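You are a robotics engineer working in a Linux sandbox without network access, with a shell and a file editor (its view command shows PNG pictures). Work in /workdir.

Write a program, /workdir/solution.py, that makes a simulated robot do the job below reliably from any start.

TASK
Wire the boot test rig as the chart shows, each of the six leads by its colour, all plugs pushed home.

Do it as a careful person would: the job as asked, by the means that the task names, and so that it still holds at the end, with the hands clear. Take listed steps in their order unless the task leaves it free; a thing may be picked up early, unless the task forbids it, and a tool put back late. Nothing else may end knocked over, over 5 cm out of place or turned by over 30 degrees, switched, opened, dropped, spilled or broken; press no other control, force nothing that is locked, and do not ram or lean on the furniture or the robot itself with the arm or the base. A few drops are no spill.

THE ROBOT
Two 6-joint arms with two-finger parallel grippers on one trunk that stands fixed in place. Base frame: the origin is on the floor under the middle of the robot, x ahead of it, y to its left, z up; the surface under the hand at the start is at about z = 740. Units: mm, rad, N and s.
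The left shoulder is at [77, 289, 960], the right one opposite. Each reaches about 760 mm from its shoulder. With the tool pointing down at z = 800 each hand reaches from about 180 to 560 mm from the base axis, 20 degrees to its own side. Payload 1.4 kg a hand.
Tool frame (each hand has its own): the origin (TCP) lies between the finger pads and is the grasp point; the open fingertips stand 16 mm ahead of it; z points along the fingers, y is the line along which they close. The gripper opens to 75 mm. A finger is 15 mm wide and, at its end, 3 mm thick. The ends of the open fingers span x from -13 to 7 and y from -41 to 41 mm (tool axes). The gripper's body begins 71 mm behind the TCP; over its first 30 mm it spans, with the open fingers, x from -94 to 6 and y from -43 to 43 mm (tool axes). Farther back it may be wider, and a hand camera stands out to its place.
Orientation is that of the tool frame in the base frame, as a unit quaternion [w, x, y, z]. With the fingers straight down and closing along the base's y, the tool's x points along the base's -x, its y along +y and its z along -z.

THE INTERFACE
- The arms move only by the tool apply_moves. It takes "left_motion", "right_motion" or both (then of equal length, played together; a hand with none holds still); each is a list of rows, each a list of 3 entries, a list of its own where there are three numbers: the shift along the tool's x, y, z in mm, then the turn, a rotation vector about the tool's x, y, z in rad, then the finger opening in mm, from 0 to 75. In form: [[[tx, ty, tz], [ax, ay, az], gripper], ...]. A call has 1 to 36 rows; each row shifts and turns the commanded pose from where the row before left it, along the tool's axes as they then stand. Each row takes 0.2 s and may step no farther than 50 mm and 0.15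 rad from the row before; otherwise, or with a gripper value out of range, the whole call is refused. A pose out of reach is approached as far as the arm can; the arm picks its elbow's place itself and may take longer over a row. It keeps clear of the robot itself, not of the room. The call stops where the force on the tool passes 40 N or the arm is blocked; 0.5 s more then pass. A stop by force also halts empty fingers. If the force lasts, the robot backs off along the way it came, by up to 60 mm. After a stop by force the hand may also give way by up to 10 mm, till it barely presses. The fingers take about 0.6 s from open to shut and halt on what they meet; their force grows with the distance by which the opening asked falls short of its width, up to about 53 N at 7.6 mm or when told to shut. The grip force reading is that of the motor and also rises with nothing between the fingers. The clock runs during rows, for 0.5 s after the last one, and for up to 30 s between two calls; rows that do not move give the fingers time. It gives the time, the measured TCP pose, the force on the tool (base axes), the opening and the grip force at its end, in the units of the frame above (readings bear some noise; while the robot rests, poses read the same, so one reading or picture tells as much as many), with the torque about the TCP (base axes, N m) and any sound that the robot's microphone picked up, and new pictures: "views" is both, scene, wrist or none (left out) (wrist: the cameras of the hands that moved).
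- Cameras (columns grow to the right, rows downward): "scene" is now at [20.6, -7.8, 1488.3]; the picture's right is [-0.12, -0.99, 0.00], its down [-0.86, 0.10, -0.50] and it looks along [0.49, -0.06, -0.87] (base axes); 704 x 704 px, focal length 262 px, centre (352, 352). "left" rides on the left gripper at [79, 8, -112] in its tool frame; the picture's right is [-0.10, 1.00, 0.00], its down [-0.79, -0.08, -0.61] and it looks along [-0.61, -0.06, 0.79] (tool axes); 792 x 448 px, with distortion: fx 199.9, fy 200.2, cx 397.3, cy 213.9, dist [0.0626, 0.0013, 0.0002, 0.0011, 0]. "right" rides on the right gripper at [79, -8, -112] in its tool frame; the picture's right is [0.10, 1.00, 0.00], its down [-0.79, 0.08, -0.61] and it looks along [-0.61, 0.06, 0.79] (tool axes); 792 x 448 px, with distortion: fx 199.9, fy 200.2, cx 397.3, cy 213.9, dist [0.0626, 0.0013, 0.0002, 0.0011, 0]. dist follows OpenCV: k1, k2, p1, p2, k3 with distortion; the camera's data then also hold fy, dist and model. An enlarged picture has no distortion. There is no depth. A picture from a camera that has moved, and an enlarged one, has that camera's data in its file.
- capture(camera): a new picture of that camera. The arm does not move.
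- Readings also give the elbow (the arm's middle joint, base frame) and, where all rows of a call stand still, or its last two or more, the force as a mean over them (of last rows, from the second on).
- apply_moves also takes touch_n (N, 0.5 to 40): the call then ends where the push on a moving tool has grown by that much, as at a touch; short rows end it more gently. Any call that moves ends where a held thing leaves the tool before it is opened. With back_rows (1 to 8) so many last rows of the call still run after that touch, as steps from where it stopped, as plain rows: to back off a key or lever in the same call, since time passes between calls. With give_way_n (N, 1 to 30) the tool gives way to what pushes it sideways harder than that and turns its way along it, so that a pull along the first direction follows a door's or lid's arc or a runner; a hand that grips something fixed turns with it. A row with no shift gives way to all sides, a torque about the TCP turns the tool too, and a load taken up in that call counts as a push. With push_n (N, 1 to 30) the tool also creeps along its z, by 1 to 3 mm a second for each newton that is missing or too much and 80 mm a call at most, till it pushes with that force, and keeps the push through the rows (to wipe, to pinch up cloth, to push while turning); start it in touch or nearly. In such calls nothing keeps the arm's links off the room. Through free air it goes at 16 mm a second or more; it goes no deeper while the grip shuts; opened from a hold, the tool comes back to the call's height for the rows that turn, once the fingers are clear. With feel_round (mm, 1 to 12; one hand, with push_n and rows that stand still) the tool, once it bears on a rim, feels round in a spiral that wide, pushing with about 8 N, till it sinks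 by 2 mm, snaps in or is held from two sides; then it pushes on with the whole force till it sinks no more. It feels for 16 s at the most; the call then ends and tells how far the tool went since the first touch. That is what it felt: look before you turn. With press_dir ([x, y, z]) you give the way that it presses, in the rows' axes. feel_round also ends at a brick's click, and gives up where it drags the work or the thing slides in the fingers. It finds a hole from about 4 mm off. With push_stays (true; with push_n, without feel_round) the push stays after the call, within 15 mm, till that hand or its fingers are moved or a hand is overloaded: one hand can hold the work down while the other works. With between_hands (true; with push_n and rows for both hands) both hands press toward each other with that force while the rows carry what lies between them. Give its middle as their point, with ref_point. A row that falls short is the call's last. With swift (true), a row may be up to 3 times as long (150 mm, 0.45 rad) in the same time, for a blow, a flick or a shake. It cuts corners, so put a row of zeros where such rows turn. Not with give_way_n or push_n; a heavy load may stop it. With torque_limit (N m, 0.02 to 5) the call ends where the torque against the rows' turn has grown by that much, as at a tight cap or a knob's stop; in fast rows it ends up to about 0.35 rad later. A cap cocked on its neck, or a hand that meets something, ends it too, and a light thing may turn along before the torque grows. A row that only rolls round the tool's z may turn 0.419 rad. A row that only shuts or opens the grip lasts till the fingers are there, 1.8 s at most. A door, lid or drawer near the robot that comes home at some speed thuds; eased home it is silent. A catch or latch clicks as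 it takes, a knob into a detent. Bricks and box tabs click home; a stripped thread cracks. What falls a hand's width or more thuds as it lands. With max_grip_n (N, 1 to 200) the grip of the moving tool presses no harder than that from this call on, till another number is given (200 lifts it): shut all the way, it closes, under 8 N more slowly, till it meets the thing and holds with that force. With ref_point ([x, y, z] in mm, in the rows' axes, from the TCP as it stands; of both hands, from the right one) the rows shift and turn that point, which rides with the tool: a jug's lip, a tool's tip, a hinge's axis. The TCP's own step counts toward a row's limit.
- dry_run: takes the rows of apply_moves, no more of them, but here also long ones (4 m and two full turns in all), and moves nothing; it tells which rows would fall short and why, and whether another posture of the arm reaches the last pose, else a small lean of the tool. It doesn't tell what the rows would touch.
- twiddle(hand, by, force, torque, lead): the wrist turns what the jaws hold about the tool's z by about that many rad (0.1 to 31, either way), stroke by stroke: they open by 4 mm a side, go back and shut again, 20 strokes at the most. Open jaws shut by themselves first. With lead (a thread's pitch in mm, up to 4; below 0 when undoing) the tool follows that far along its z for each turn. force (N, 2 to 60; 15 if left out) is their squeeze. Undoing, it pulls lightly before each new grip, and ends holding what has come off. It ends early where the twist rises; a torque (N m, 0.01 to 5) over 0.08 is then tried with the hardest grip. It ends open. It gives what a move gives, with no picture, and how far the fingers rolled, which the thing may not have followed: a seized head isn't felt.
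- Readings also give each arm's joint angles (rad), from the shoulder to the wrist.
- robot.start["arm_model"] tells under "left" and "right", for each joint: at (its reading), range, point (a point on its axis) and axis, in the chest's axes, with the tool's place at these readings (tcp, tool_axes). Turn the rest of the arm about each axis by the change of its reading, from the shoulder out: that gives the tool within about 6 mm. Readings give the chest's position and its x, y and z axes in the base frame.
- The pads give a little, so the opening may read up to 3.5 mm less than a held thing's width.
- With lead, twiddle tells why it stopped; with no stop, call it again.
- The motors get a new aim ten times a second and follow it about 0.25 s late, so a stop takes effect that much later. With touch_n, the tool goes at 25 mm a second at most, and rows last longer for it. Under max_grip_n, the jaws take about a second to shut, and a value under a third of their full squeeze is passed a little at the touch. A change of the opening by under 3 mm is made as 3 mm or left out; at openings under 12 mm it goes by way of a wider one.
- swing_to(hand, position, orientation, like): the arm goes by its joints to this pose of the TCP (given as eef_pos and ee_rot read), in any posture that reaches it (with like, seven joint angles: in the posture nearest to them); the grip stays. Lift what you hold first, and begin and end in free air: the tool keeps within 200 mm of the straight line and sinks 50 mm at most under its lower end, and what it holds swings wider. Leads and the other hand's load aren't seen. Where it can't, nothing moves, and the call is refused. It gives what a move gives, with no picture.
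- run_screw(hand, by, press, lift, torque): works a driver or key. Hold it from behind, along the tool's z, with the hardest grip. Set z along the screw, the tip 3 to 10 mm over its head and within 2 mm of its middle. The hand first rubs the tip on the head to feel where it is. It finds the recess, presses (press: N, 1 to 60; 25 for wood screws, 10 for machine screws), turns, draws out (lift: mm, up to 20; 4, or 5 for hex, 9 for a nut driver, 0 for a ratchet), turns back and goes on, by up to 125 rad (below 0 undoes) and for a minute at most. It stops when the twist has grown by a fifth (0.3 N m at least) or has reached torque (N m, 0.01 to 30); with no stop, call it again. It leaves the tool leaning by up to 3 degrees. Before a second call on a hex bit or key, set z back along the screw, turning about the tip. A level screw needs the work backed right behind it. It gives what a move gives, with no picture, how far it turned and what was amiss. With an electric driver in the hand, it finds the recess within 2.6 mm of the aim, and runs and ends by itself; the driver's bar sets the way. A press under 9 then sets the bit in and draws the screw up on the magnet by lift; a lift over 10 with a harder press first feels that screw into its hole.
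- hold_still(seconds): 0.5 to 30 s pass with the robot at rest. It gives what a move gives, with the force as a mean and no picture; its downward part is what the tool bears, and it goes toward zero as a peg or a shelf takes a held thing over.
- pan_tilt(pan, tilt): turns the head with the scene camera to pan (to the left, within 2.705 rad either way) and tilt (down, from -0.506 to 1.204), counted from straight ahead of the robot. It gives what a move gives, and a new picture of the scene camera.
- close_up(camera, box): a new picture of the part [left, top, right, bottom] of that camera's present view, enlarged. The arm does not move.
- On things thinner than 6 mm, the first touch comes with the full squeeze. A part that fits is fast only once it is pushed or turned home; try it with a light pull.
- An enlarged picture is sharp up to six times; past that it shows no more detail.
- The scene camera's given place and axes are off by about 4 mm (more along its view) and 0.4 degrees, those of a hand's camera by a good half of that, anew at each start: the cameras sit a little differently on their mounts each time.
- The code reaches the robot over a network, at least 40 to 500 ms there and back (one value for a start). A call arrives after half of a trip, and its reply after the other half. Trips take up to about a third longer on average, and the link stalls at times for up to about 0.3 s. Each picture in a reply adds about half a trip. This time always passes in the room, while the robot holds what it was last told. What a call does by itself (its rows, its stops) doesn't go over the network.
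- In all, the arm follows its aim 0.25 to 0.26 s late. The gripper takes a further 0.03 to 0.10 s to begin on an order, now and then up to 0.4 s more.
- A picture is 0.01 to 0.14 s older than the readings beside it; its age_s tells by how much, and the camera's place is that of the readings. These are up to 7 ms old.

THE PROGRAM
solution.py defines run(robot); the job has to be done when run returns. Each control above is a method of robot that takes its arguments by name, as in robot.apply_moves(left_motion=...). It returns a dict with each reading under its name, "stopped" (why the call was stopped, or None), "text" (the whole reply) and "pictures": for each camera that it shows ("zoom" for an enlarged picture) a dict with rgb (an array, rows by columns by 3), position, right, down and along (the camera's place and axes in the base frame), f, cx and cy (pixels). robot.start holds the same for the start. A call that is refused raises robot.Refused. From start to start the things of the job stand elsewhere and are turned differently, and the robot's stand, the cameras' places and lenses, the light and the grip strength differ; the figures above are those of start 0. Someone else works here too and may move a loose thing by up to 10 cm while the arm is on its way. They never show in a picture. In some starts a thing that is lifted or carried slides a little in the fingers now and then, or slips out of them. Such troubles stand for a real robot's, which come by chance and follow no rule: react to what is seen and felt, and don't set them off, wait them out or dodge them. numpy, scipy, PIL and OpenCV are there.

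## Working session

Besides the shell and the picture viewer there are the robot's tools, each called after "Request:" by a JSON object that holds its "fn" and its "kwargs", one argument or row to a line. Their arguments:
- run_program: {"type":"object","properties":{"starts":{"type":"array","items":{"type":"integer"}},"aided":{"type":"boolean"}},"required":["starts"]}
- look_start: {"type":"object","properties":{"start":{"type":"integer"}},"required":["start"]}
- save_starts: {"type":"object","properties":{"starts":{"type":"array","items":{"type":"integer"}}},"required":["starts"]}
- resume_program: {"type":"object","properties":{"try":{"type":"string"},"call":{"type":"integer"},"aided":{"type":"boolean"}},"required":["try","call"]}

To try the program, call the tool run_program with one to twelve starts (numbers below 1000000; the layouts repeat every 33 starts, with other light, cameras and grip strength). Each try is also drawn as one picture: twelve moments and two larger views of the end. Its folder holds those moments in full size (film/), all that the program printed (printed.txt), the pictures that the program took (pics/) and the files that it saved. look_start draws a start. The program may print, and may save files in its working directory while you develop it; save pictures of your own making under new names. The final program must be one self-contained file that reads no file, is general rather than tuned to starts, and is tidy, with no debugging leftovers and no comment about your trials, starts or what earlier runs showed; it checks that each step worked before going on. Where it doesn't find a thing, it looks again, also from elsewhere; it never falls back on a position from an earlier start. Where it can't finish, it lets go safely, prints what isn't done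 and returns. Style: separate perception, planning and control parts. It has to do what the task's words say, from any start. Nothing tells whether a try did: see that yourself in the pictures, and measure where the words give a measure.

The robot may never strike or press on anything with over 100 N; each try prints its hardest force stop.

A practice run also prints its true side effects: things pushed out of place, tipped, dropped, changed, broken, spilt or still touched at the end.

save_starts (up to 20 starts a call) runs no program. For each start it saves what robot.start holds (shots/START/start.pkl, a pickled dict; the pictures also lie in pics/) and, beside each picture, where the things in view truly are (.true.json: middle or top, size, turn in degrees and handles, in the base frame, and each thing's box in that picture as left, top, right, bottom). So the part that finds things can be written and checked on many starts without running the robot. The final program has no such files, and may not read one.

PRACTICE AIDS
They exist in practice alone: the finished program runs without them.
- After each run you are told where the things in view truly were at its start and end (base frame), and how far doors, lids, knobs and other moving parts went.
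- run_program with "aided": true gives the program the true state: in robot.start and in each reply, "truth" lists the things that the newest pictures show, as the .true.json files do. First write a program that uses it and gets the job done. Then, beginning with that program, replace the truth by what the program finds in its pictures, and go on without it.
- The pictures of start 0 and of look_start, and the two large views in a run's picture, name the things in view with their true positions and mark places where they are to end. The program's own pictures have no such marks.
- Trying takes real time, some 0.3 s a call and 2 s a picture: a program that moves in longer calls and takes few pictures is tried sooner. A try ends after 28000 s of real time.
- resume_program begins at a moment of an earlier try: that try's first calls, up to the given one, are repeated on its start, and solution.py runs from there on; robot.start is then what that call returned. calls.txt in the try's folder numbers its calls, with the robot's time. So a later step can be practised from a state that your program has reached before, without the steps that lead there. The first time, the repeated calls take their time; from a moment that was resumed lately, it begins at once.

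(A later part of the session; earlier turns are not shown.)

View /workdir/view/m.png

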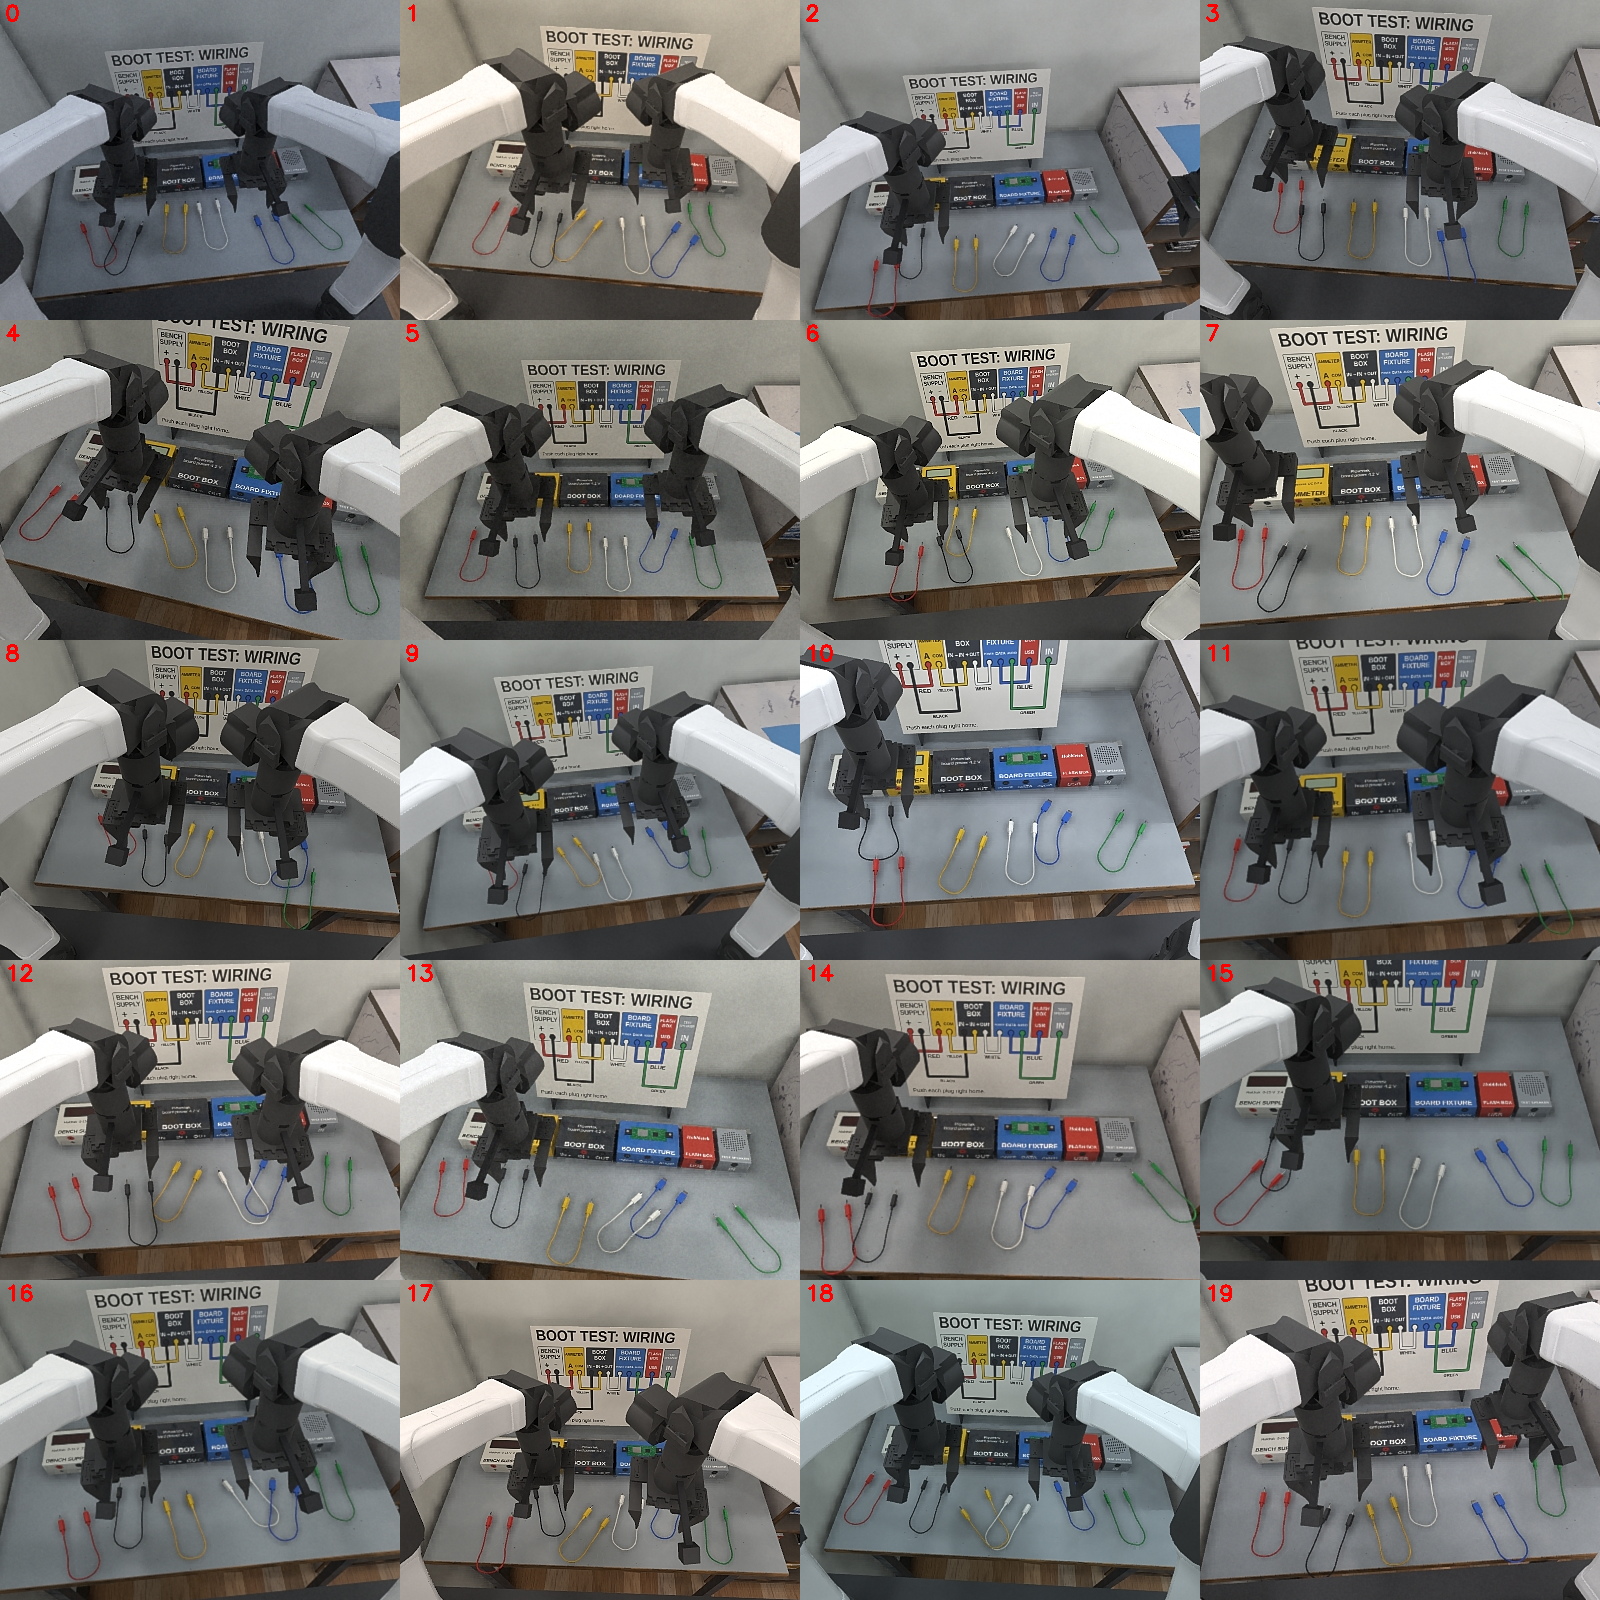

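```bash
cd /workdir; python3 - <<'E'
import json,glob,collections,pickle
names=collections.Counter()
for s in range(33):
    T={}
    for c in ['scene','left','right']:
        for t in json.load(open(f'shots/{s}/pics/000_{c}.true.json'))['things']:
            T[(t['name'],tuple(t.get('centre',[])))]=t
            names[t['name']]+=1
    d=pickle.load(open(f'shots/{s}/start.pkl','rb'))
    p=d['pictures']['scene']
    print(s,p['position'],p['f'],d['left_eef_pos'],d['right_eef_pos'],d['pictures']['left']['f'],d['pictures']['left']['dist'], d['chest position'])
    print('   ',' '.join(f"{t['name'][:3]}{t['centre'][0]:.0f},{t['centre'][1]:.0f},{t['centre'][2]:.0f}/{t['yaw']+90:.0f}" for t in T.values() if 'plug' in t['name']))
print(names)
for s in range(33):
  for t in json.load(open(f'shots/{s}/pics/000_right.true.json'))['things']:
    if t['name']=='green plug': print(t);break
  else: continue
  break
E
cat > solution.py <<'E'
import numpy as np, cv2, pickle
from scipy.spatial.transform import Rotation as Rot

def q2R(q): return Rot.from_quat([q[1],q[2],q[3],q[0]]).as_matrix()
DOWN=np.diag([-1.,1,-1])
def run(robot):
    st=robot.start
    cmd={h:(np.array(st[h+'_eef_pos']),q2R(st[h+'_ee_rot'])) for h in('left','right')}
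    def rows(h,p,R,g,n):
        p0,R0=cmd[h]; rv=Rot.from_matrix(R0.T@R).as_rotvec()/n
        out=[];Rc=R0
        for i in range(n):
            out.append([list(Rc.T@(p-p0)/n),list(rv),g]); Rc=Rc@Rot.from_rotvec(rv).as_matrix()
        cmd[h]=(np.array(p,float),R)
        return out
    r=robot.apply_moves(left_motion=rows('left',np.array([250,400,1000.]),DOWN,75,10),right_motion=rows('right',np.array([250,-400,1000.]),DOWN,75,10),views='both')
    print(r['text'])
    r=robot.close_up(camera='scene',box=[240,180,440,310]);print(r['text'])
    r=robot.close_up(camera='scene',box=[220,280,360,380]);print(r['text'])
    r=robot.close_up(camera='scene',box=[330,280,470,380]);print(r['text'])
    r=robot.close_up(camera='scene',box=[210,280,510,440]);print(r['text'])
    for h,ys in (('left',(230,120,20)),('right',(-30,-120,-220))):
      for y in ys:
        r=robot.apply_moves(**{h+'_motion':rows(h,np.array([430,y,800.]),DOWN,75,12)},views='wrist');print(r['text'])
        r=robot.close_up(camera=h,box=[297,120,497,270]);print(r['text'], {k:v for k,v in r['pictures']['zoom'].items() if k!='rgb'},r['pictures']['zoom']['rgb'].shape)
      r=robot.apply_moves(**{h+'_motion':rows(h,np.array([250,400*np.sign(ys[0]),1000.]),DOWN,75,12)});print(r['text'])
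E
```

```text
0 [  20.6   -7.8 1488.3] 262.5 [312.2, 111.0, 963.9] [299.0, -147.2, 962.6] 199.9 [0.0626 0.0013 0.0002 0.0011 0.    ] [0.0, -0.0, 960.0]
    red395,315,746/22 red417,259,746/20 bla394,197,746/-20 bla372,142,746/-22 yel433,58,746/-6 yel427,-2,746/-6 whi424,-46,746/4 whi428,-106,746/4 blu354,-223,744/10 blu365,-282,744/10
1 [  20.1    5.7 1487.6] 280.8 [250.0, 110.9, 1019.6] [319.9, -82.2, 964.0] 199.9 [0.0626 0.0013 0.0002 0.0011 0.    ] [0.1, -0.1, 960.0]
    red389,347,746/-14 red375,289,746/-14 bla368,211,746/0 bla367,152,746/-3 yel384,89,746/-32 yel353,37,746/-31 whi363,-29,746/9 whi373,-89,746/9 blu363,-184,744/-34 blu330,-234,744/-34
2 [  27.3   -6.3 1495.5] 267.4 [302.6, 141.1, 990.8] [270.7, -446.7, 997.6] 199.9 [0.0626 0.0013 0.0002 0.0011 0.    ] [0.0, 0.1, 960.0]
    red365,341,746/3 red368,281,746/3 bla466,274,746/-2 bla465,214,746/-2 yel414,108,746/-1 yel413,48,746/-1 whi446,-73,746/-34 whi413,-122,746/-34 blu423,-196,744/-28 blu395,-249,744/-28
3 [  18.2    4.4 1485.6] 290.9 [324.5, 227.1, 963.2] [267.1, -48.3, 963.3] 199.9 [0.0626 0.0013 0.0002 0.0011 0.    ] [0.0, -0.0, 960.0]
    red427,385,746/12 red439,326,746/12 bla360,307,746/10 bla370,248,746/10 yel377,164,746/4 yel381,104,746/4 whi367,16,746/5 whi373,-44,746/5 blu308,-83,744/13 blu321,-142,744/13
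4 [  20.5   16.2 1489.7] 348.3 [317.2, 237.6, 962.8] [266.1, -51.2, 963.1] 199.9 [0.0626 0.0013 0.0002 0.0011 0.    ] [-0.1, -0.1, 960.0]
    red462,521,746/-15 red446,464,746/-15 bla458,378,746/22 bla480,322,746/22 yel440,236,746/34 yel473,186,746/34 whi424,110,746/16 whi441,52,746/16 blu421,-70,744/17 blu438,-127,744/17
5 [2.2700e+01 5.0000e-01 1.4899e+03] 279.7 [294.9, 156.8, 1003.8] [301.7, -136.3, 1002.1] 199.9 [0.0626 0.0013 0.0002 0.0011 0.    ] [0.0, 0.1, 960.1]
    red442,394,746/-3 red439,334,746/-3 bla416,263,746/11 bla427,204,746/11 yel465,104,746/4 yel469,44,746/4 whi411,-6,746/3 whi414,-66,746/3 blu469,-163,744/-27 blu442,-217,744/-27
6 [  20.6   -6.3 1488.2] 273.6 [301.3, 145.4, 962.3] [249.2, -106.0, 1023.2] 199.9 [0.0626 0.0013 0.0002 0.0011 0.    ] [-0.0, 0.1, 959.9]
    red376,263,746/-6 red370,204,746/-6 bla397,151,746/16 bla414,93,746/15 yel495,100,746/-12 yel482,42,746/-12 whi402,-59,746/10 whi413,-118,746/10 blu446,-177,744/-3 blu443,-237,744/-3
7 [  19.5   -5.7 1486.9] 317.5 [331.3, 212.9, 963.3] [315.5, -102.1, 962.9] 199.9 [0.0626 0.0013 0.0002 0.0011 0.    ] [-0.0, 0.2, 960.1]
    red421,373,746/1 red422,313,746/2 bla367,261,746/-23 bla354,212,746/-22 yel441,105,746/-7 yel433,46,746/-7 whi420,-14,746/3 whi423,-74,746/3 blu372,-145,744/-26 blu346,-199,744/-26
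8 [  19.3    5.5 1486.8] 291.2 [245.0, 117.0, 1025.7] [259.0, -74.8, 1017.6] 199.9 [0.0626 0.0013 0.0002 0.0011 0.    ] [-0.1, 0.1, 959.9]
    red461,353,746/32 red493,302,746/32 bla425,213,746/14 bla414,148,746/6 yel456,78,746/-10 yel440,23,746/-15 whi436,-65,746/11 whi447,-124,746/11 blu419,-187,744/10 blu429,-246,744/10
9 [  20.3   -9.6 1488.2] 278.1 [250.6, 104.0, 1010.6] [296.1, -152.3, 1006.8] 199.9 [0.0626 0.0013 0.0002 0.0011 0.    ] [0.1, 0.1, 960.1]
    red454,297,746/24 red478,242,746/24 bla391,164,746/-12 bla379,106,746/-12 yel432,59,746/27 yel459,6,746/27 whi392,-47,746/12 whi404,-105,746/12 blu460,-229,744/18 blu479,-286,744/17
10 [  16.8   -4.3 1484.3] 339.5 [351.5, 181.5, 963.5] [270.8, -452.3, 1004.1] 199.9 [0.0626 0.0013 0.0002 0.0011 0.    ] [0.1, -0.1, 960.0]
    red347,268,746/3 red350,208,746/3 bla491,304,746/5 bla496,244,746/5 yel416,67,746/-22 yel393,12,746/-22 whi428,-57,746/-9 whi419,-117,746/-9 blu483,-153,744/-36 blu448,-202,744/-36
11 [  21.7   -5.6 1489.1] 349.1 [301.9, 137.5, 963.8] [246.2, -112.7, 1019.7] 199.9 [0.0626 0.0013 0.0002 0.0011 0.    ] [-0.0, -0.1, 960.2]
    red481,354,746/-4 red476,294,746/-4 bla471,226,746/-8 bla462,167,746/-8 yel425,92,746/-5 yel419,32,746/-5 whi461,-66,746/1 whi462,-126,746/1 blu422,-220,744/-26 blu395,-274,744/-26
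12 [  22.4   -4.2 1489.8] 329.1 [318.3, 103.7, 965.1] [295.9, -151.9, 962.2] 199.9 [0.0626 0.0013 0.0002 0.0011 0.    ] [-0.1, 0.1, 960.1]
    red403,342,746/22 red425,286,746/22 bla398,153,746/6 bla403,95,746/5 yel456,27,746/-28 yel428,-26,746/-28 whi416,-88,746/21 whi436,-144,747/19 blu453,-202,744/-31 blu421,-253,744/-29
13 [  26.4    7.1 1494.5] 343.9 [336.9, 200.6, 962.9] [286.5, -425.2, 993.3] 199.9 [0.0626 0.0013 0.0002 0.0011 0.    ] [0.1, -0.2, 959.8]
    red481,477,746/13 red494,418,746/13 bla477,313,746/2 bla479,253,746/2 yel407,137,746/-8 yel399,78,746/-8 whi435,-33,746/-40 whi394,-79,746/-42 blu482,-94,744/-33 blu449,-144,744/-33
14 [2.6100e+01 1.3000e+00 1.4938e+03] 359.5 [344.5, 192.0, 963.1] [279.9, -430.8, 959.3] 199.9 [0.0626 0.0013 0.0002 0.0011 0.    ] [0.0, -0.1, 960.0]
    red378,421,746/19 red392,364,746/20 bla424,323,746/-1 bla420,262,746/-2 yel491,143,746/-13 yel478,85,746/-13 whi459,7,746/-12 whi447,-59,748/-14 blu502,-106,744/-35 blu467,-156,744/-35
15 [ 1.9200e+01 -4.0000e-01  1.4864e+03] 364.7 [310.2, 116.9, 963.9] [272.9, -449.6, 1016.0] 199.9 [0.0626 0.0013 0.0002 0.0011 0.    ] [0.1, -0.1, 959.9]
    red410,326,746/-34 red374,276,746/-36 bla497,306,746/-4 bla493,247,746/-4 yel434,101,746/2 yel436,41,746/2 whi409,-38,746/-18 whi391,-95,746/-18 blu431,-190,744/24 blu456,-244,744/24
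16 [  22.5   -7.  1490. ] 339.3 [322.3, 89.7, 965.3] [296.3, -150.2, 996.9] 199.9 [0.0626 0.0013 0.0002 0.0011 0.    ] [-0.1, -0.0, 959.9]
    red393,292,746/15 red409,234,746/15 bla471,157,746/-4 bla467,97,746/-4 yel418,41,746/12 yel431,-18,746/12 whi460,-118,746/28 whi487,-171,746/27 blu452,-232,745/-15 blu437,-291,744/-14
17 [  25.3    2.6 1492.9] 287.4 [308.2, 122.2, 963.7] [251.0, -104.5, 1022.1] 199.9 [0.0626 0.0013 0.0002 0.0011 0.    ] [0.0, 0.0, 960.0]
    red373,334,746/1 red373,274,746/1 bla466,215,746/18 bla485,158,746/18 yel409,55,746/-31 yel378,4,746/-31 whi452,-43,746/-12 whi440,-102,746/-12 blu486,-177,744/-24 blu462,-232,744/-24
18 [  23.3    3.3 1490.7] 290.3 [295.5, 151.8, 1020.5] [318.3, -95.3, 963.3] 199.9 [0.0626 0.0013 0.0002 0.0011 0.    ] [-0.1, 0.1, 960.0]
    red475,422,746/-16 red458,365,746/-16 bla463,254,746/-9 bla454,194,746/-9 yel372,122,746/38 yel439,61,746/24 whi422,0,746/-26 whi395,-53,746/-28 blu473,-147,744/18 blu492,-204,744/18
19 [  18.4   -4.1 1485.9] 333.3 [256.9, 84.0, 997.2] [327.9, -218.8, 963.0] 199.9 [0.0626 0.0013 0.0002 0.0011 0.    ] [0.1, -0.0, 960.0]
    red393,317,746/-3 red390,257,746/-3 bla340,159,746/-19 bla320,102,746/-19 yel342,56,746/15 yel357,-2,746/15 whi438,-36,746/2 whi440,-96,746/2 blu327,-201,744/17 blu345,-259,744/17
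20 [  23.7    4.3 1491.1] 347.0 [284.8, 174.5, 996.8] [308.2, -127.2, 963.0] 199.9 [0.0626 0.0013 0.0002 0.0011 0.    ] [-0.1, 0.0, 960.0]
    red386,358,746/26 red412,304,746/26 bla428,200,746/19 bla448,143,746/19 yel431,76,746/33 yel441,16,746/36 whi475,-38,746/-5 whi490,-88,746/1 blu454,-131,744/17 blu466,-190,744/20
21 [  20.    16.3 1489.2] 286.4 [340.9, 242.2, 963.6] [267.2, -56.6, 995.5] 199.9 [0.0626 0.0013 0.0002 0.0011 0.    ] [0.1, -0.1, 960.0]
    red416,418,746/-25 red390,364,746/-25 bla487,247,746/0 bla487,187,746/0 yel412,179,746/-9 yel403,120,746/-9 whi447,32,746/21 whi468,-24,746/21 blu421,-141,744/-30 blu391,-192,745/-31
22 [  19.5   -2.3 1485.2] 325.3 [285.9, 174.7, 995.3] [279.5, -431.9, 959.1] 199.9 [0.0626 0.0013 0.0002 0.0011 0.    ] [0.1, -0.2, 959.8]
    red333,383,746/22 red356,327,746/22 bla480,329,746/-14 bla466,271,746/-14 yel428,118,746/-25 yel402,64,746/-25 whi426,-20,746/28 whi455,-72,746/29 blu414,-124,745/-28 blu385,-177,744/-29
23 [  22.5    6.3 1490. ] 339.9 [288.9, 164.7, 1029.4] [309.8, -121.7, 963.2] 199.9 [0.0626 0.0013 0.0002 0.0011 0.    ] [0.0, -0.1, 960.2]
    red430,372,746/-26 red404,318,746/-26 bla415,236,746/1 bla416,176,746/1 yel469,94,746/-17 yel451,37,746/-17 whi428,-66,746/-4 whi424,-125,746/-4 blu485,-195,744/-7 blu478,-254,744/-7
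24 [  19.6   -2.4 1486.9] 272.9 [299.3, 146.2, 962.4] [304.1, -131.1, 1000.4] 199.9 [0.0626 0.0013 0.0002 0.0011 0.    ] [-0.0, 0.1, 960.0]
    red335,315,746/-32 red303,264,746/-32 bla442,205,746/-15 bla426,147,746/-15 yel356,102,746/16 yel372,45,746/16 whi408,-61,746/10 whi420,-121,746/11 blu392,-171,745/-31 blu362,-224,744/-28
25 [  13.    21.1 1484.2] 320.3 [291.5, 265.1, 1011.4] [269.9, 5.5, 964.5] 199.9 [0.0626 0.0013 0.0002 0.0011 0.    ] [-0.0, 0.0, 959.9]
    red371,471,746/-31 red340,420,746/-31 bla421,372,746/20 bla441,315,746/20 yel399,251,746/3 yel401,191,746/3 whi407,-31,746/27 whi435,-85,746/27 blu342,-69,744/2 blu345,-129,744/2
26 [ 2.2500e+01 -6.0000e-01  1.4897e+03] 268.2 [251.8, 105.0, 1009.5] [306.3, -125.6, 963.1] 199.9 [0.0626 0.0013 0.0002 0.0011 0.    ] [-0.1, -0.0, 960.1]
    red450,348,746/-25 red425,293,746/-25 bla417,211,746/9 bla426,151,746/9 yel414,82,746/-16 yel397,25,746/-16 whi483,-7,746/-14 whi468,-66,746/-14 blu416,-158,744/9 blu425,-218,744/9
27 [  20.4   12.7 1488.8] 312.5 [313.1, 242.8, 962.1] [264.4, -59.5, 963.1] 199.9 [0.0626 0.0013 0.0002 0.0011 0.    ] [-0.1, -0.0, 959.9]
    red413,450,746/27 red440,396,746/27 bla386,315,746/-7 bla378,256,746/-7 yel477,190,746/-28 yel448,137,746/-28 whi418,46,746/-34 whi384,-4,746/-34 blu461,-94,744/-2 blu459,-154,744/-2
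28 [  22.1    2.7 1489.4] 273.6 [290.8, 164.7, 1005.0] [283.3, -429.5, 960.3] 199.9 [0.0626 0.0013 0.0002 0.0011 0.    ] [0.0, 0.2, 959.9]
    red478,377,746/-32 red445,327,746/-32 bla388,249,746/-33 bla354,199,746/-32 yel467,211,746/-18 yel449,154,746/-18 whi495,-72,746/-6 whi489,-131,746/-6 blu412,-140,744/-13 blu398,-198,744/-13
29 [ 2.3400e+01 -3.0000e-01  1.4907e+03] 316.7 [291.3, 163.2, 1024.0] [316.2, -102.5, 963.2] 199.9 [0.0626 0.0013 0.0002 0.0011 0.    ] [-0.2, 0.0, 960.1]
    red408,337,746/-29 red379,284,746/-29 bla466,233,746/-5 bla454,179,746/-11 yel457,102,746/-28 yel429,49,746/-28 whi483,-82,746/10 whi493,-141,746/10 blu412,-126,745/1 blu413,-187,744/1
30 [  29.1    4.1 1497.6] 265.5 [309.2, 128.8, 964.8] [346.8, -184.6, 963.4] 199.9 [0.0626 0.0013 0.0002 0.0011 0.    ] [0.0, 0.1, 960.0]
    red390,279,746/-29 red361,226,746/-29 bla486,144,746/-18 bla467,87,746/-18 yel493,21,746/-6 yel487,-39,746/-6 whi415,-114,746/-1 whi414,-175,746/0 blu488,-172,744/-5 blu483,-232,744/-5
31 [  22.3    0.  1489.5] 289.4 [303.4, 134.3, 983.6] [305.6, -127.9, 1006.2] 199.9 [0.0626 0.0013 0.0002 0.0011 0.    ] [0.0, 0.2, 959.9]
    red383,327,746/-28 red355,274,746/-28 bla438,218,746/16 bla455,160,746/16 yel401,61,746/2 yel403,10,746/1 whi425,-42,746/-22 whi402,-98,746/-22 blu463,-149,744/9 blu472,-208,744/9
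32 [  23.4    3.1 1490.7] 287.1 [292.3, 164.7, 1007.2] [299.4, -144.5, 962.9] 199.9 [0.0626 0.0013 0.0002 0.0011 0.    ] [0.0, -0.0, 960.1]
    red456,360,746/-9 red446,300,746/-9 bla442,195,746/-15 bla426,137,746/-15 yel404,81,746/18 yel423,24,746/17 whi495,32,746/-4 whi491,-28,746/-4 blu486,-172,744/-24 blu462,-227,744/-24
Counter({'red plug': 198, 'black plug': 198, 'yellow plug': 198, 'white plug': 198, 'blue plug': 198, 'red lead': 99, 'black lead': 99, 'yellow lead': 99, 'white lead': 99, 'blue lead': 99, 'green lead': 99})
```

Request:
{"fn": "run_program", "kwargs": {
  "starts": [0],
  "aided": true
}}

```text
start 0: the program ran to its end; ended at 39 s after 19 calls; force stops 0; side effects: none; picture: runs/004_start0/film.png
truly, at the start (base frame, mm): red lead middle [319.0, 253.0, 744.0]; red plug middle [395.0, 315.0, 746.0], turned -68.0 degrees; red plug middle [417.0, 259.0, 746.0], turned -70.0 degrees; black lead middle [295.0, 204.0, 743.0]; black plug middle [394.0, 197.0, 746.0], turned -110.0 degrees; black plug middle [372.0, 142.0, 746.0], turned -112.0 degrees; yellow lead middle [337.0, 38.0, 742.0]; yellow plug middle [433.0, 58.0, 746.0], turned -96.0 degrees; yellow plug middle [427.0, -2.0, 746.0], turned -96.0 degrees; white lead middle [336.0, -83.0, 742.0]; white plug middle [424.0, -46.0, 746.0], turned -86.0 degrees; white plug middle [428.0, -106.0, 746.0], turned -86.0 degrees; blue lead middle [270.0, -268.0, 742.0]; blue plug middle [354.0, -223.0, 744.0], turned -80.0 degrees; blue plug middle [365.0, -282.0, 744.0], turned -80.0 degrees; green lead middle [290.0, -416.0, 742.0]
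truly, at the end (base frame, mm): red lead middle [319.0, 253.0, 744.0]; red plug middle [395.0, 315.0, 746.0], turned -68.0 degrees; red plug middle [417.0, 259.0, 746.0], turned -70.0 degrees; black lead middle [295.0, 204.0, 743.0]; black plug middle [394.0, 197.0, 746.0], turned -110.0 degrees; black plug middle [372.0, 142.0, 746.0], turned -112.0 degrees; yellow lead middle [337.0, 38.0, 742.0]; yellow plug middle [433.0, 58.0, 746.0], turned -96.0 degrees; yellow plug middle [427.0, -2.0, 746.0], turned -96.0 degrees; white lead middle [336.0, -83.0, 742.0]; white plug middle [424.0, -46.0, 746.0], turned -86.0 degrees; white plug middle [428.0, -106.0, 746.0], turned -86.0 degrees; blue lead middle [270.0, -268.0, 742.0]; blue plug middle [354.0, -223.0, 744.0], turned -80.0 degrees; blue plug middle [365.0, -282.0, 744.0], turned -80.0 degrees; green lead middle [290.0, -416.0, 742.0]
gles: [0.414, 0.876, 0.0, 1.34, 0.955, 1.567, 0.424]
right_elbow: [264.1, -209.9, 1129.1]
right joints allow a turn about the tool's z of: [1.571, -2.443]
chest position: [0.0, -0.1, 960.0]
chest axes: [[1.0, 0.0, -0.0001], [0.0, 1.0, 0.0001], [0.0001, -0.0001, 1.0]]
head pan, tilt: [-0.117, 1.051]
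3.02 times; it has an f, cx and cy of its own {'position': array([ 350.6, -126.1,  904.9]), 'right': array([-0.0904,  0.9959, -0.0064]), 'down': array([0.803 , 0.0767, 0.591 ]), 'along': array([ 0.5891,  0.0483, -0.8067]), 'f': 602.9, 'cx': 397.3, 'cy': 279.0, 'age_s': 0.041} (447, 792, 3)
time_s: 34.1
left_eef_pos: [256.0, 389.6, 990.9]
left_ee_rot: [-0.004, 0.002, 1.0, -0.023]
left_wrist_force: [1.5, -3.7, -2.3]
left_torque: [0.31, 0.12, -0.11]
left_width: 74.5
left_finger_force: 0.1
left_joint angles: [-0.382, -0.038, 0.0, 1.822, 1.382, 1.532, -0.386]
left_elbow: [68.9, 304.0, 1223.8]
right_eef_pos: [426.6, -218.8, 792.5]
right_ee_rot: [-0.014, 0.005, 1.0, -0.002]
right_wrist_force: [3.9, 1.6, -0.8]
right_torque: [0.0, 0.06, -0.03]
right_width: 74.9
right_finger_force: 0.1
right_joint angles: [0.194, 0.764, 0.0, 1.538, 0.867, 1.571, 0.204]
right_elbow: [258.9, -260.9, 1150.0]
right joints allow a turn about the tool's z of: [1.92, -2.269]
chest position: [0.0, -0.1, 960.0]
chest axes: [[1.0, 0.0, -0.0001], [0.0, 1.0, 0.0001], [0.0001, -0.0001, 1.0]]
head pan, tilt: [-0.117, 1.051]
3.02 times; it has an f, cx and cy of its own {'position': array([ 352. , -226.3,  907.3]), 'right': array([-0.091 ,  0.9959, -0.0043]), 'down': array([0.8031, 0.076 , 0.591 ]), 'along': array([ 0.5889,  0.0503, -0.8067]), 'f': 602.9, 'cx': 397.3, 'cy': 279.0, 'age_s': 0.045} (447, 792, 3)
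time_s: 38.4
left_eef_pos: [256.0, 389.6, 990.9]
left_ee_rot: [-0.004, 0.002, 1.0, -0.024]
left_wrist_force: [2.1, -4.5, -1.1]
left_torque: [0.31, 0.08, -0.1]
left_width: 74.5
left_finger_force: 0.0
left_joint angles: [-0.382, -0.038, 0.0, 1.822, 1.384, 1.531, -0.386]
left_elbow: [68.9, 304.0, 1223.8]
right_eef_pos: [253.4, -401.3, 994.5]
right_ee_rot: [-0.003, 0.011, 1.0, -0.004]
right_wrist_force: [-0.5, -0.3, -0.8]
right_torque: [-0.03, -0.06, -0.07]
right_width: 74.9
right_finger_force: 0.1
right_joint angles: [-0.4, -0.051, 0.0, 1.819, 1.375, 1.581, -0.377]
right_elbow: [66.0, -302.8, 1224.1]
right joints allow a turn about the tool's z of: [2.618, -1.745]
chest position: [0.0, -0.1, 960.0]
chest axes: [[1.0, 0.0, 0.0], [0.0, 1.0, 0.0001], [0.0, -0.0001, 1.0]]
head pan, tilt: [-0.117, 1.051]
```

```bash
cd /workdir; ls -R runs/004_start0; cat runs/004_start0/calls.txt; head -c 2500 runs/004_start0/printed.txt
```

```text
runs/004_start0:
calls.txt
film
film.png
pics
printed.txt
solution.py

runs/004_start0/film:
00_0s.png
01_3s.png
02_3s.png
03_9s.png
04_9s.png
05_18s.png
06_18s.png
07_26s.png
08_26s.png
09_34s.png
10_34s.png
11_39s.png

runs/004_start0/pics:
000_left.json
000_left.png
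000_right.json
000_right.png
000_scene.json
000_scene.png
001_left.json
001_left.png
001_right.json
001_right.png
001_scene.json
001_scene.png
002_zoom.json
002_zoom.png
003_zoom.json
003_zoom.png
004_zoom.json
004_zoom.png
005_zoom.json
005_zoom.png
006_left.json
006_left.png
008_zoom.json
008_zoom.png
009_left.json
009_left.png
010_zoom.json
010_zoom.png
011_left.json
011_left.png
013_zoom.json
013_zoom.png
015_right.json
015_right.png
017_zoom.json
017_zoom.png
018_right.json
018_right.png
019_zoom.json
019_zoom.png
020_right.json
020_right.png
022_zoom.json
022_zoom.png
1 2.8 s apply_moves
2 3.8 s close_up
3 4.5 s close_up
4 5.2 s close_up
5 5.8 s close_up
6 9.3 s apply_moves
7 10.0 s close_up
8 13.6 s apply_moves
9 14.3 s close_up
10 17.9 s apply_moves
11 18.7 s close_up
12 22.2 s apply_moves
13 25.5 s apply_moves
14 26.2 s close_up
15 29.8 s apply_moves
16 30.4 s close_up
17 34.1 s apply_moves
18 34.8 s close_up
19 38.4 s apply_moves
time_s: 2.8
left_eef_pos: [249.5, 391.2, 996.7]
left_ee_rot: [-0.003, -0.013, 1.0, -0.009]
left_wrist_force: [-1.4, -3.7, -1.8]
left_torque: [0.29, -0.01, -0.03]
left_width: 74.9
left_finger_force: 0.0
left_joint angles: [-0.386, -0.068, 0.0, 1.827, 1.395, 1.557, -0.36]
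left_elbow: [62.1, 300.9, 1222.9]
right_eef_pos: [249.5, -398.7, 998.0]
right_ee_rot: [-0.001, 0.013, 1.0, -0.004]
right_wrist_force: [-1.3, 0.4, -1.6]
right_torque: [0.01, -0.02, -0.03]
right_width: 74.9
right_finger_force: 0.0
right_joint angles: [-0.398, -0.068, 0.0, 1.82, 1.388, 1.58, -0.372]
right_elbow: [62.0, -300.9, 1222.9]
left joints allow a turn about the tool's z of: [1.745, -2.618]
right joints allow a turn about the tool's z of: [2.618, -1.745]
chest position: [0.0, -0.1, 960.0]
chest axes: [[1.0, 0.0, 0.0], [0.0, 1.0, 0.0001], [0.0, -0.0001, 1.0]]
head pan, tilt: [-0.117, 1.051]
3.52 times; it has an f, cx and cy of its own
5.03 times; it has an f, cx and cy of its own
5.03 times; it has an f, cx and cy of its own
2.35 times; it has an f, cx and cy of its own
time_s: 9.3
left_eef_pos: [423.8, 229.6, 803.2]
left_ee_rot: [-0.004, 0.004, 1.0, -0.005]
left_wrist_force: [-3.7, 1.1, 0.5]
left_torque: [-0.01, 0.02, -0.05]
left_width: 74.9
left_finger_force: 0.1
left_joint angles: [0.168, 0.712, 0.0, 1.581, 0.857, 1.56, 0.159]
left_elbow: [249.9, 268.2, 1160.0]
right_eef_pos: [248.1, -399.8, 998.2]
right_ee_rot: [-0.004, 0.003, 1.0, -0.003]
right_wrist_force: [-0.8, 1.2, -1.2]
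right_torque: [-0.05, -0.01, -0.09]
right_width: 74.9
right_finger_force: 0.0
right_joint angles: [-0.4, -0.068, 0.0, 1.82, 1.395, 1.58, -0.394]
right_elbow: [62.0, -300.9, 1222.9]
left joints allow a turn about the tool's z of: [2.269, -1.92]
chest position: [0.0, -0.0, 960.0]
chest axes: [[1.0, 0.0, 0.0], [0.0, 1.0, 0.0], [0.0, 0.0, 1.0]]
head pan, tilt: [-0.117, 1.051]
3.02 times; it has an f, cx and cy of its own {'position': array([345.8, 238.7, 915.4]), 'right': array([ 0.1007,  0.9948, -0.0112]), 'down': array([ 0.7894, -0.073 ,  0.6096]), 'along': array([ 0.6056, -0.0702, -0.7927]), 'f': 602.9, 'cx': 397.3, 'cy': 279.0, 'age_s': 0.035} (447, 792, 3)
time_s: 13.6
left_eef_pos: [430.9, 118.4, 805.5]
left_ee_rot: [0.007, 0.004, 1.0, -0.009]
left_wrist_force: [-3.7, 2.8, 0.6]
left_torque: [-0.03, 0.01, -0.05]
left_width: 74.9
left_finger_force: 0.0
left_joint angles: [0.41, 0.824, 0.0, 1.363, 0.935, 1.56, 0.403]
left_elbow: [255.9, 215.0, 1139.1]
right_eef_pos: [248.1, -399.8, 998.2]
right_ee_rot: [-0.004, 
```

View /workdir/runs/004_start0/pics/002_zoom.png

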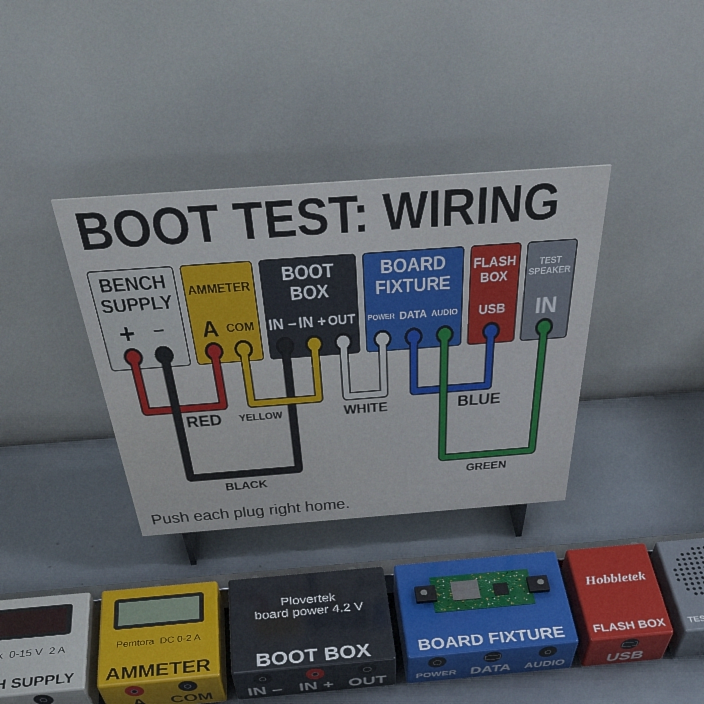

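View /workdir/runs/004_start0/pics/005_zoom.png

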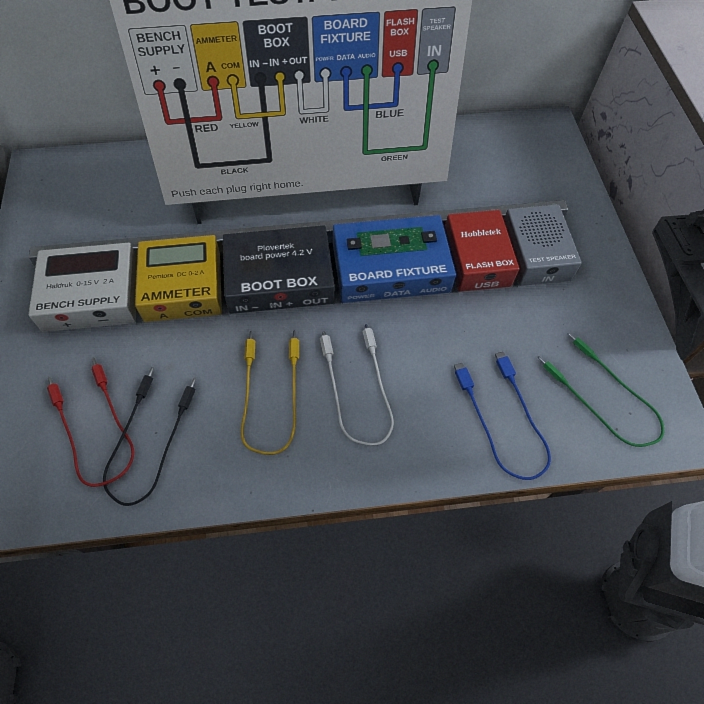

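View /workdir/runs/004_start0/pics/009_left.png

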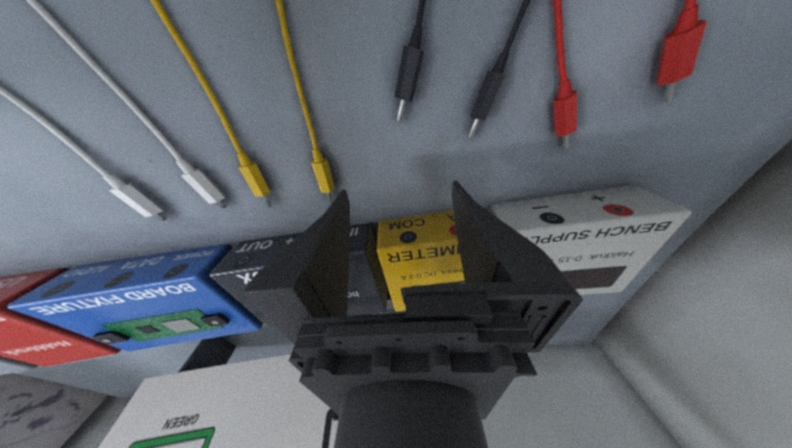

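View /workdir/runs/004_start0/pics/010_zoom.png

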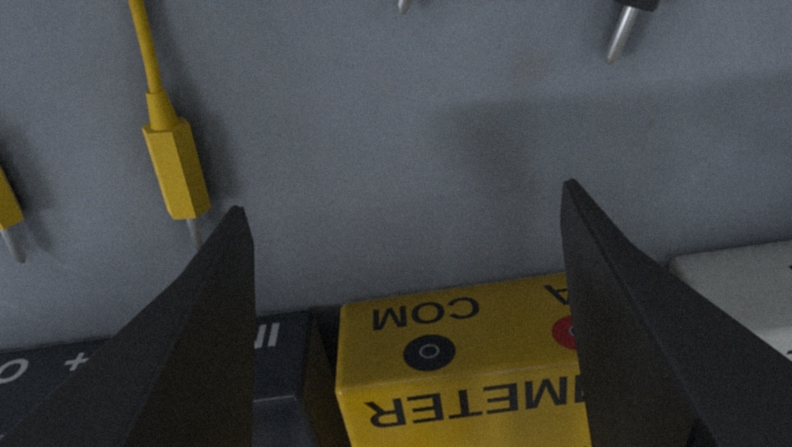

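View /workdir/runs/004_start0/film.png

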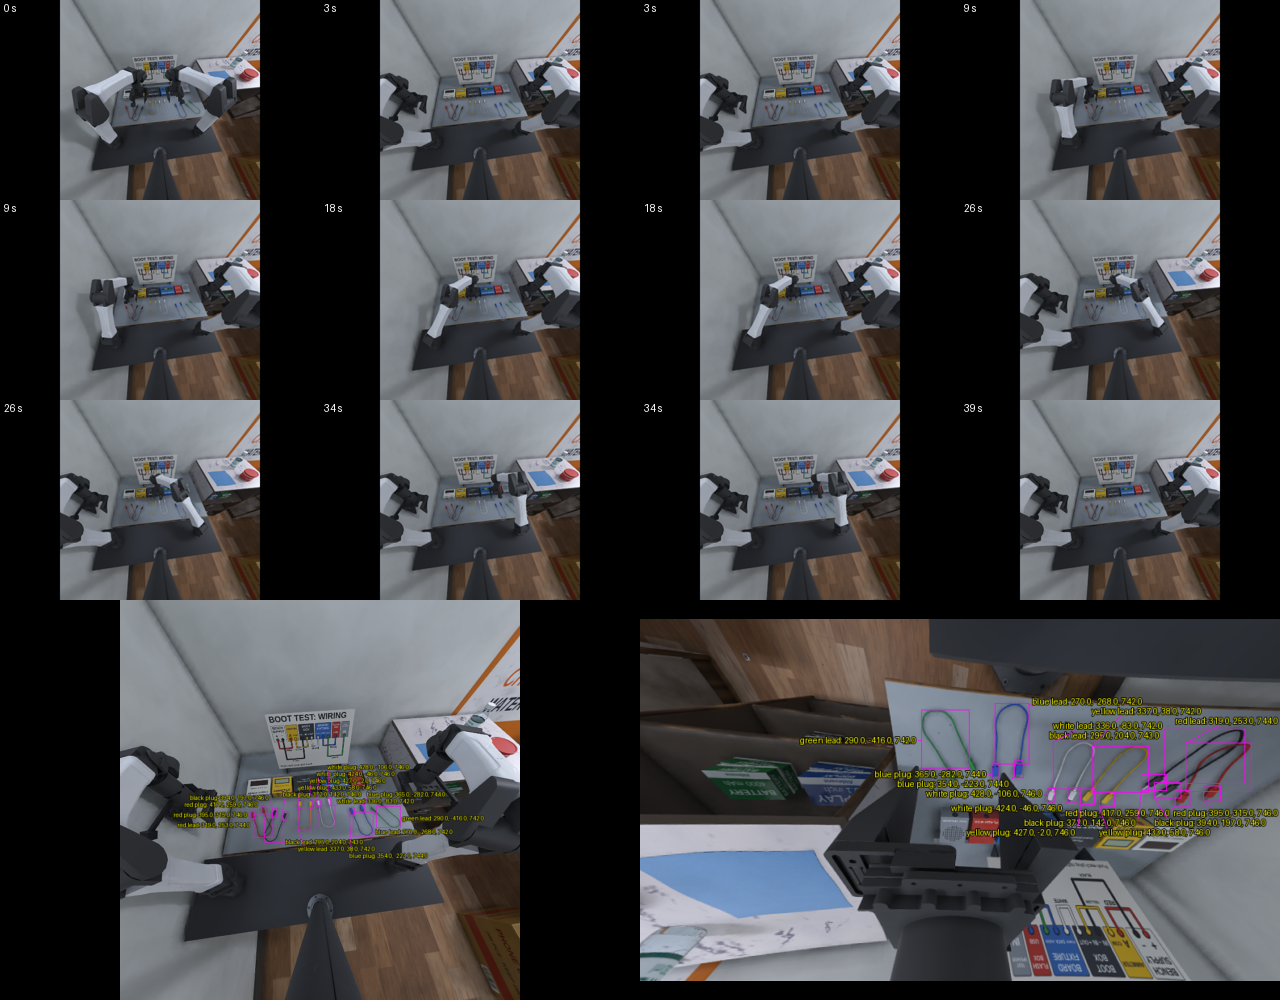

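```bash
cd /workdir; cat > tools/cat.py <<'E'
import sys,cv2,numpy as np
# usage: cat.py out cols scale files...
out=sys.argv[1]; cols=int(sys.argv[2]); sc=float(sys.argv[3]); fs=sys.argv[4:]
ims=[]
for f in fs:
    im=cv2.imread(f)
    if sc!=1: im=cv2.resize(im,None,fx=sc,fy=sc,interpolation=cv2.INTER_AREA if sc<1 else cv2.INTER_CUBIC)
    cv2.putText(im,f.split('/')[-1][:-4],(4,14),0,0.5,(0,255,255),1)
    ims.append(im)
H=max(i.shape[0] for i in ims);W=max(i.shape[1] for i in ims)
rows=(len(ims)+cols-1)//cols
M=np.zeros((rows*H,cols*W,3),np.uint8)
for k,im in enumerate(ims):
    M[k//cols*H:k//cols*H+im.shape[0],k%cols*W:k%cols*W+im.shape[1]]=im
cv2.imwrite(out,M)
E
P=runs/004_start0/pics; python3 tools/cat.py view/m.png 2 1 $P/008_zoom.png $P/013_zoom.png $P/017_zoom.png $P/019_zoom.png $P/022_zoom.png $P/020_right.png;python3 tools/cat.py view/m2.png 2 1 $P/003_zoom.png $P/004_zoom.png; cat $P/003_zoom.json
```

```text
{"position": [20.6, -8.0, 1488.3], "right": [-0.1162, -0.9932, -0.0001], "down": [-0.8619, 0.1009, -0.497], "along": [0.4936, -0.0577, -0.8678], "f": 1320.2, "cx": 663.8, "cy": 462.6, "age_s": 0.023}
```

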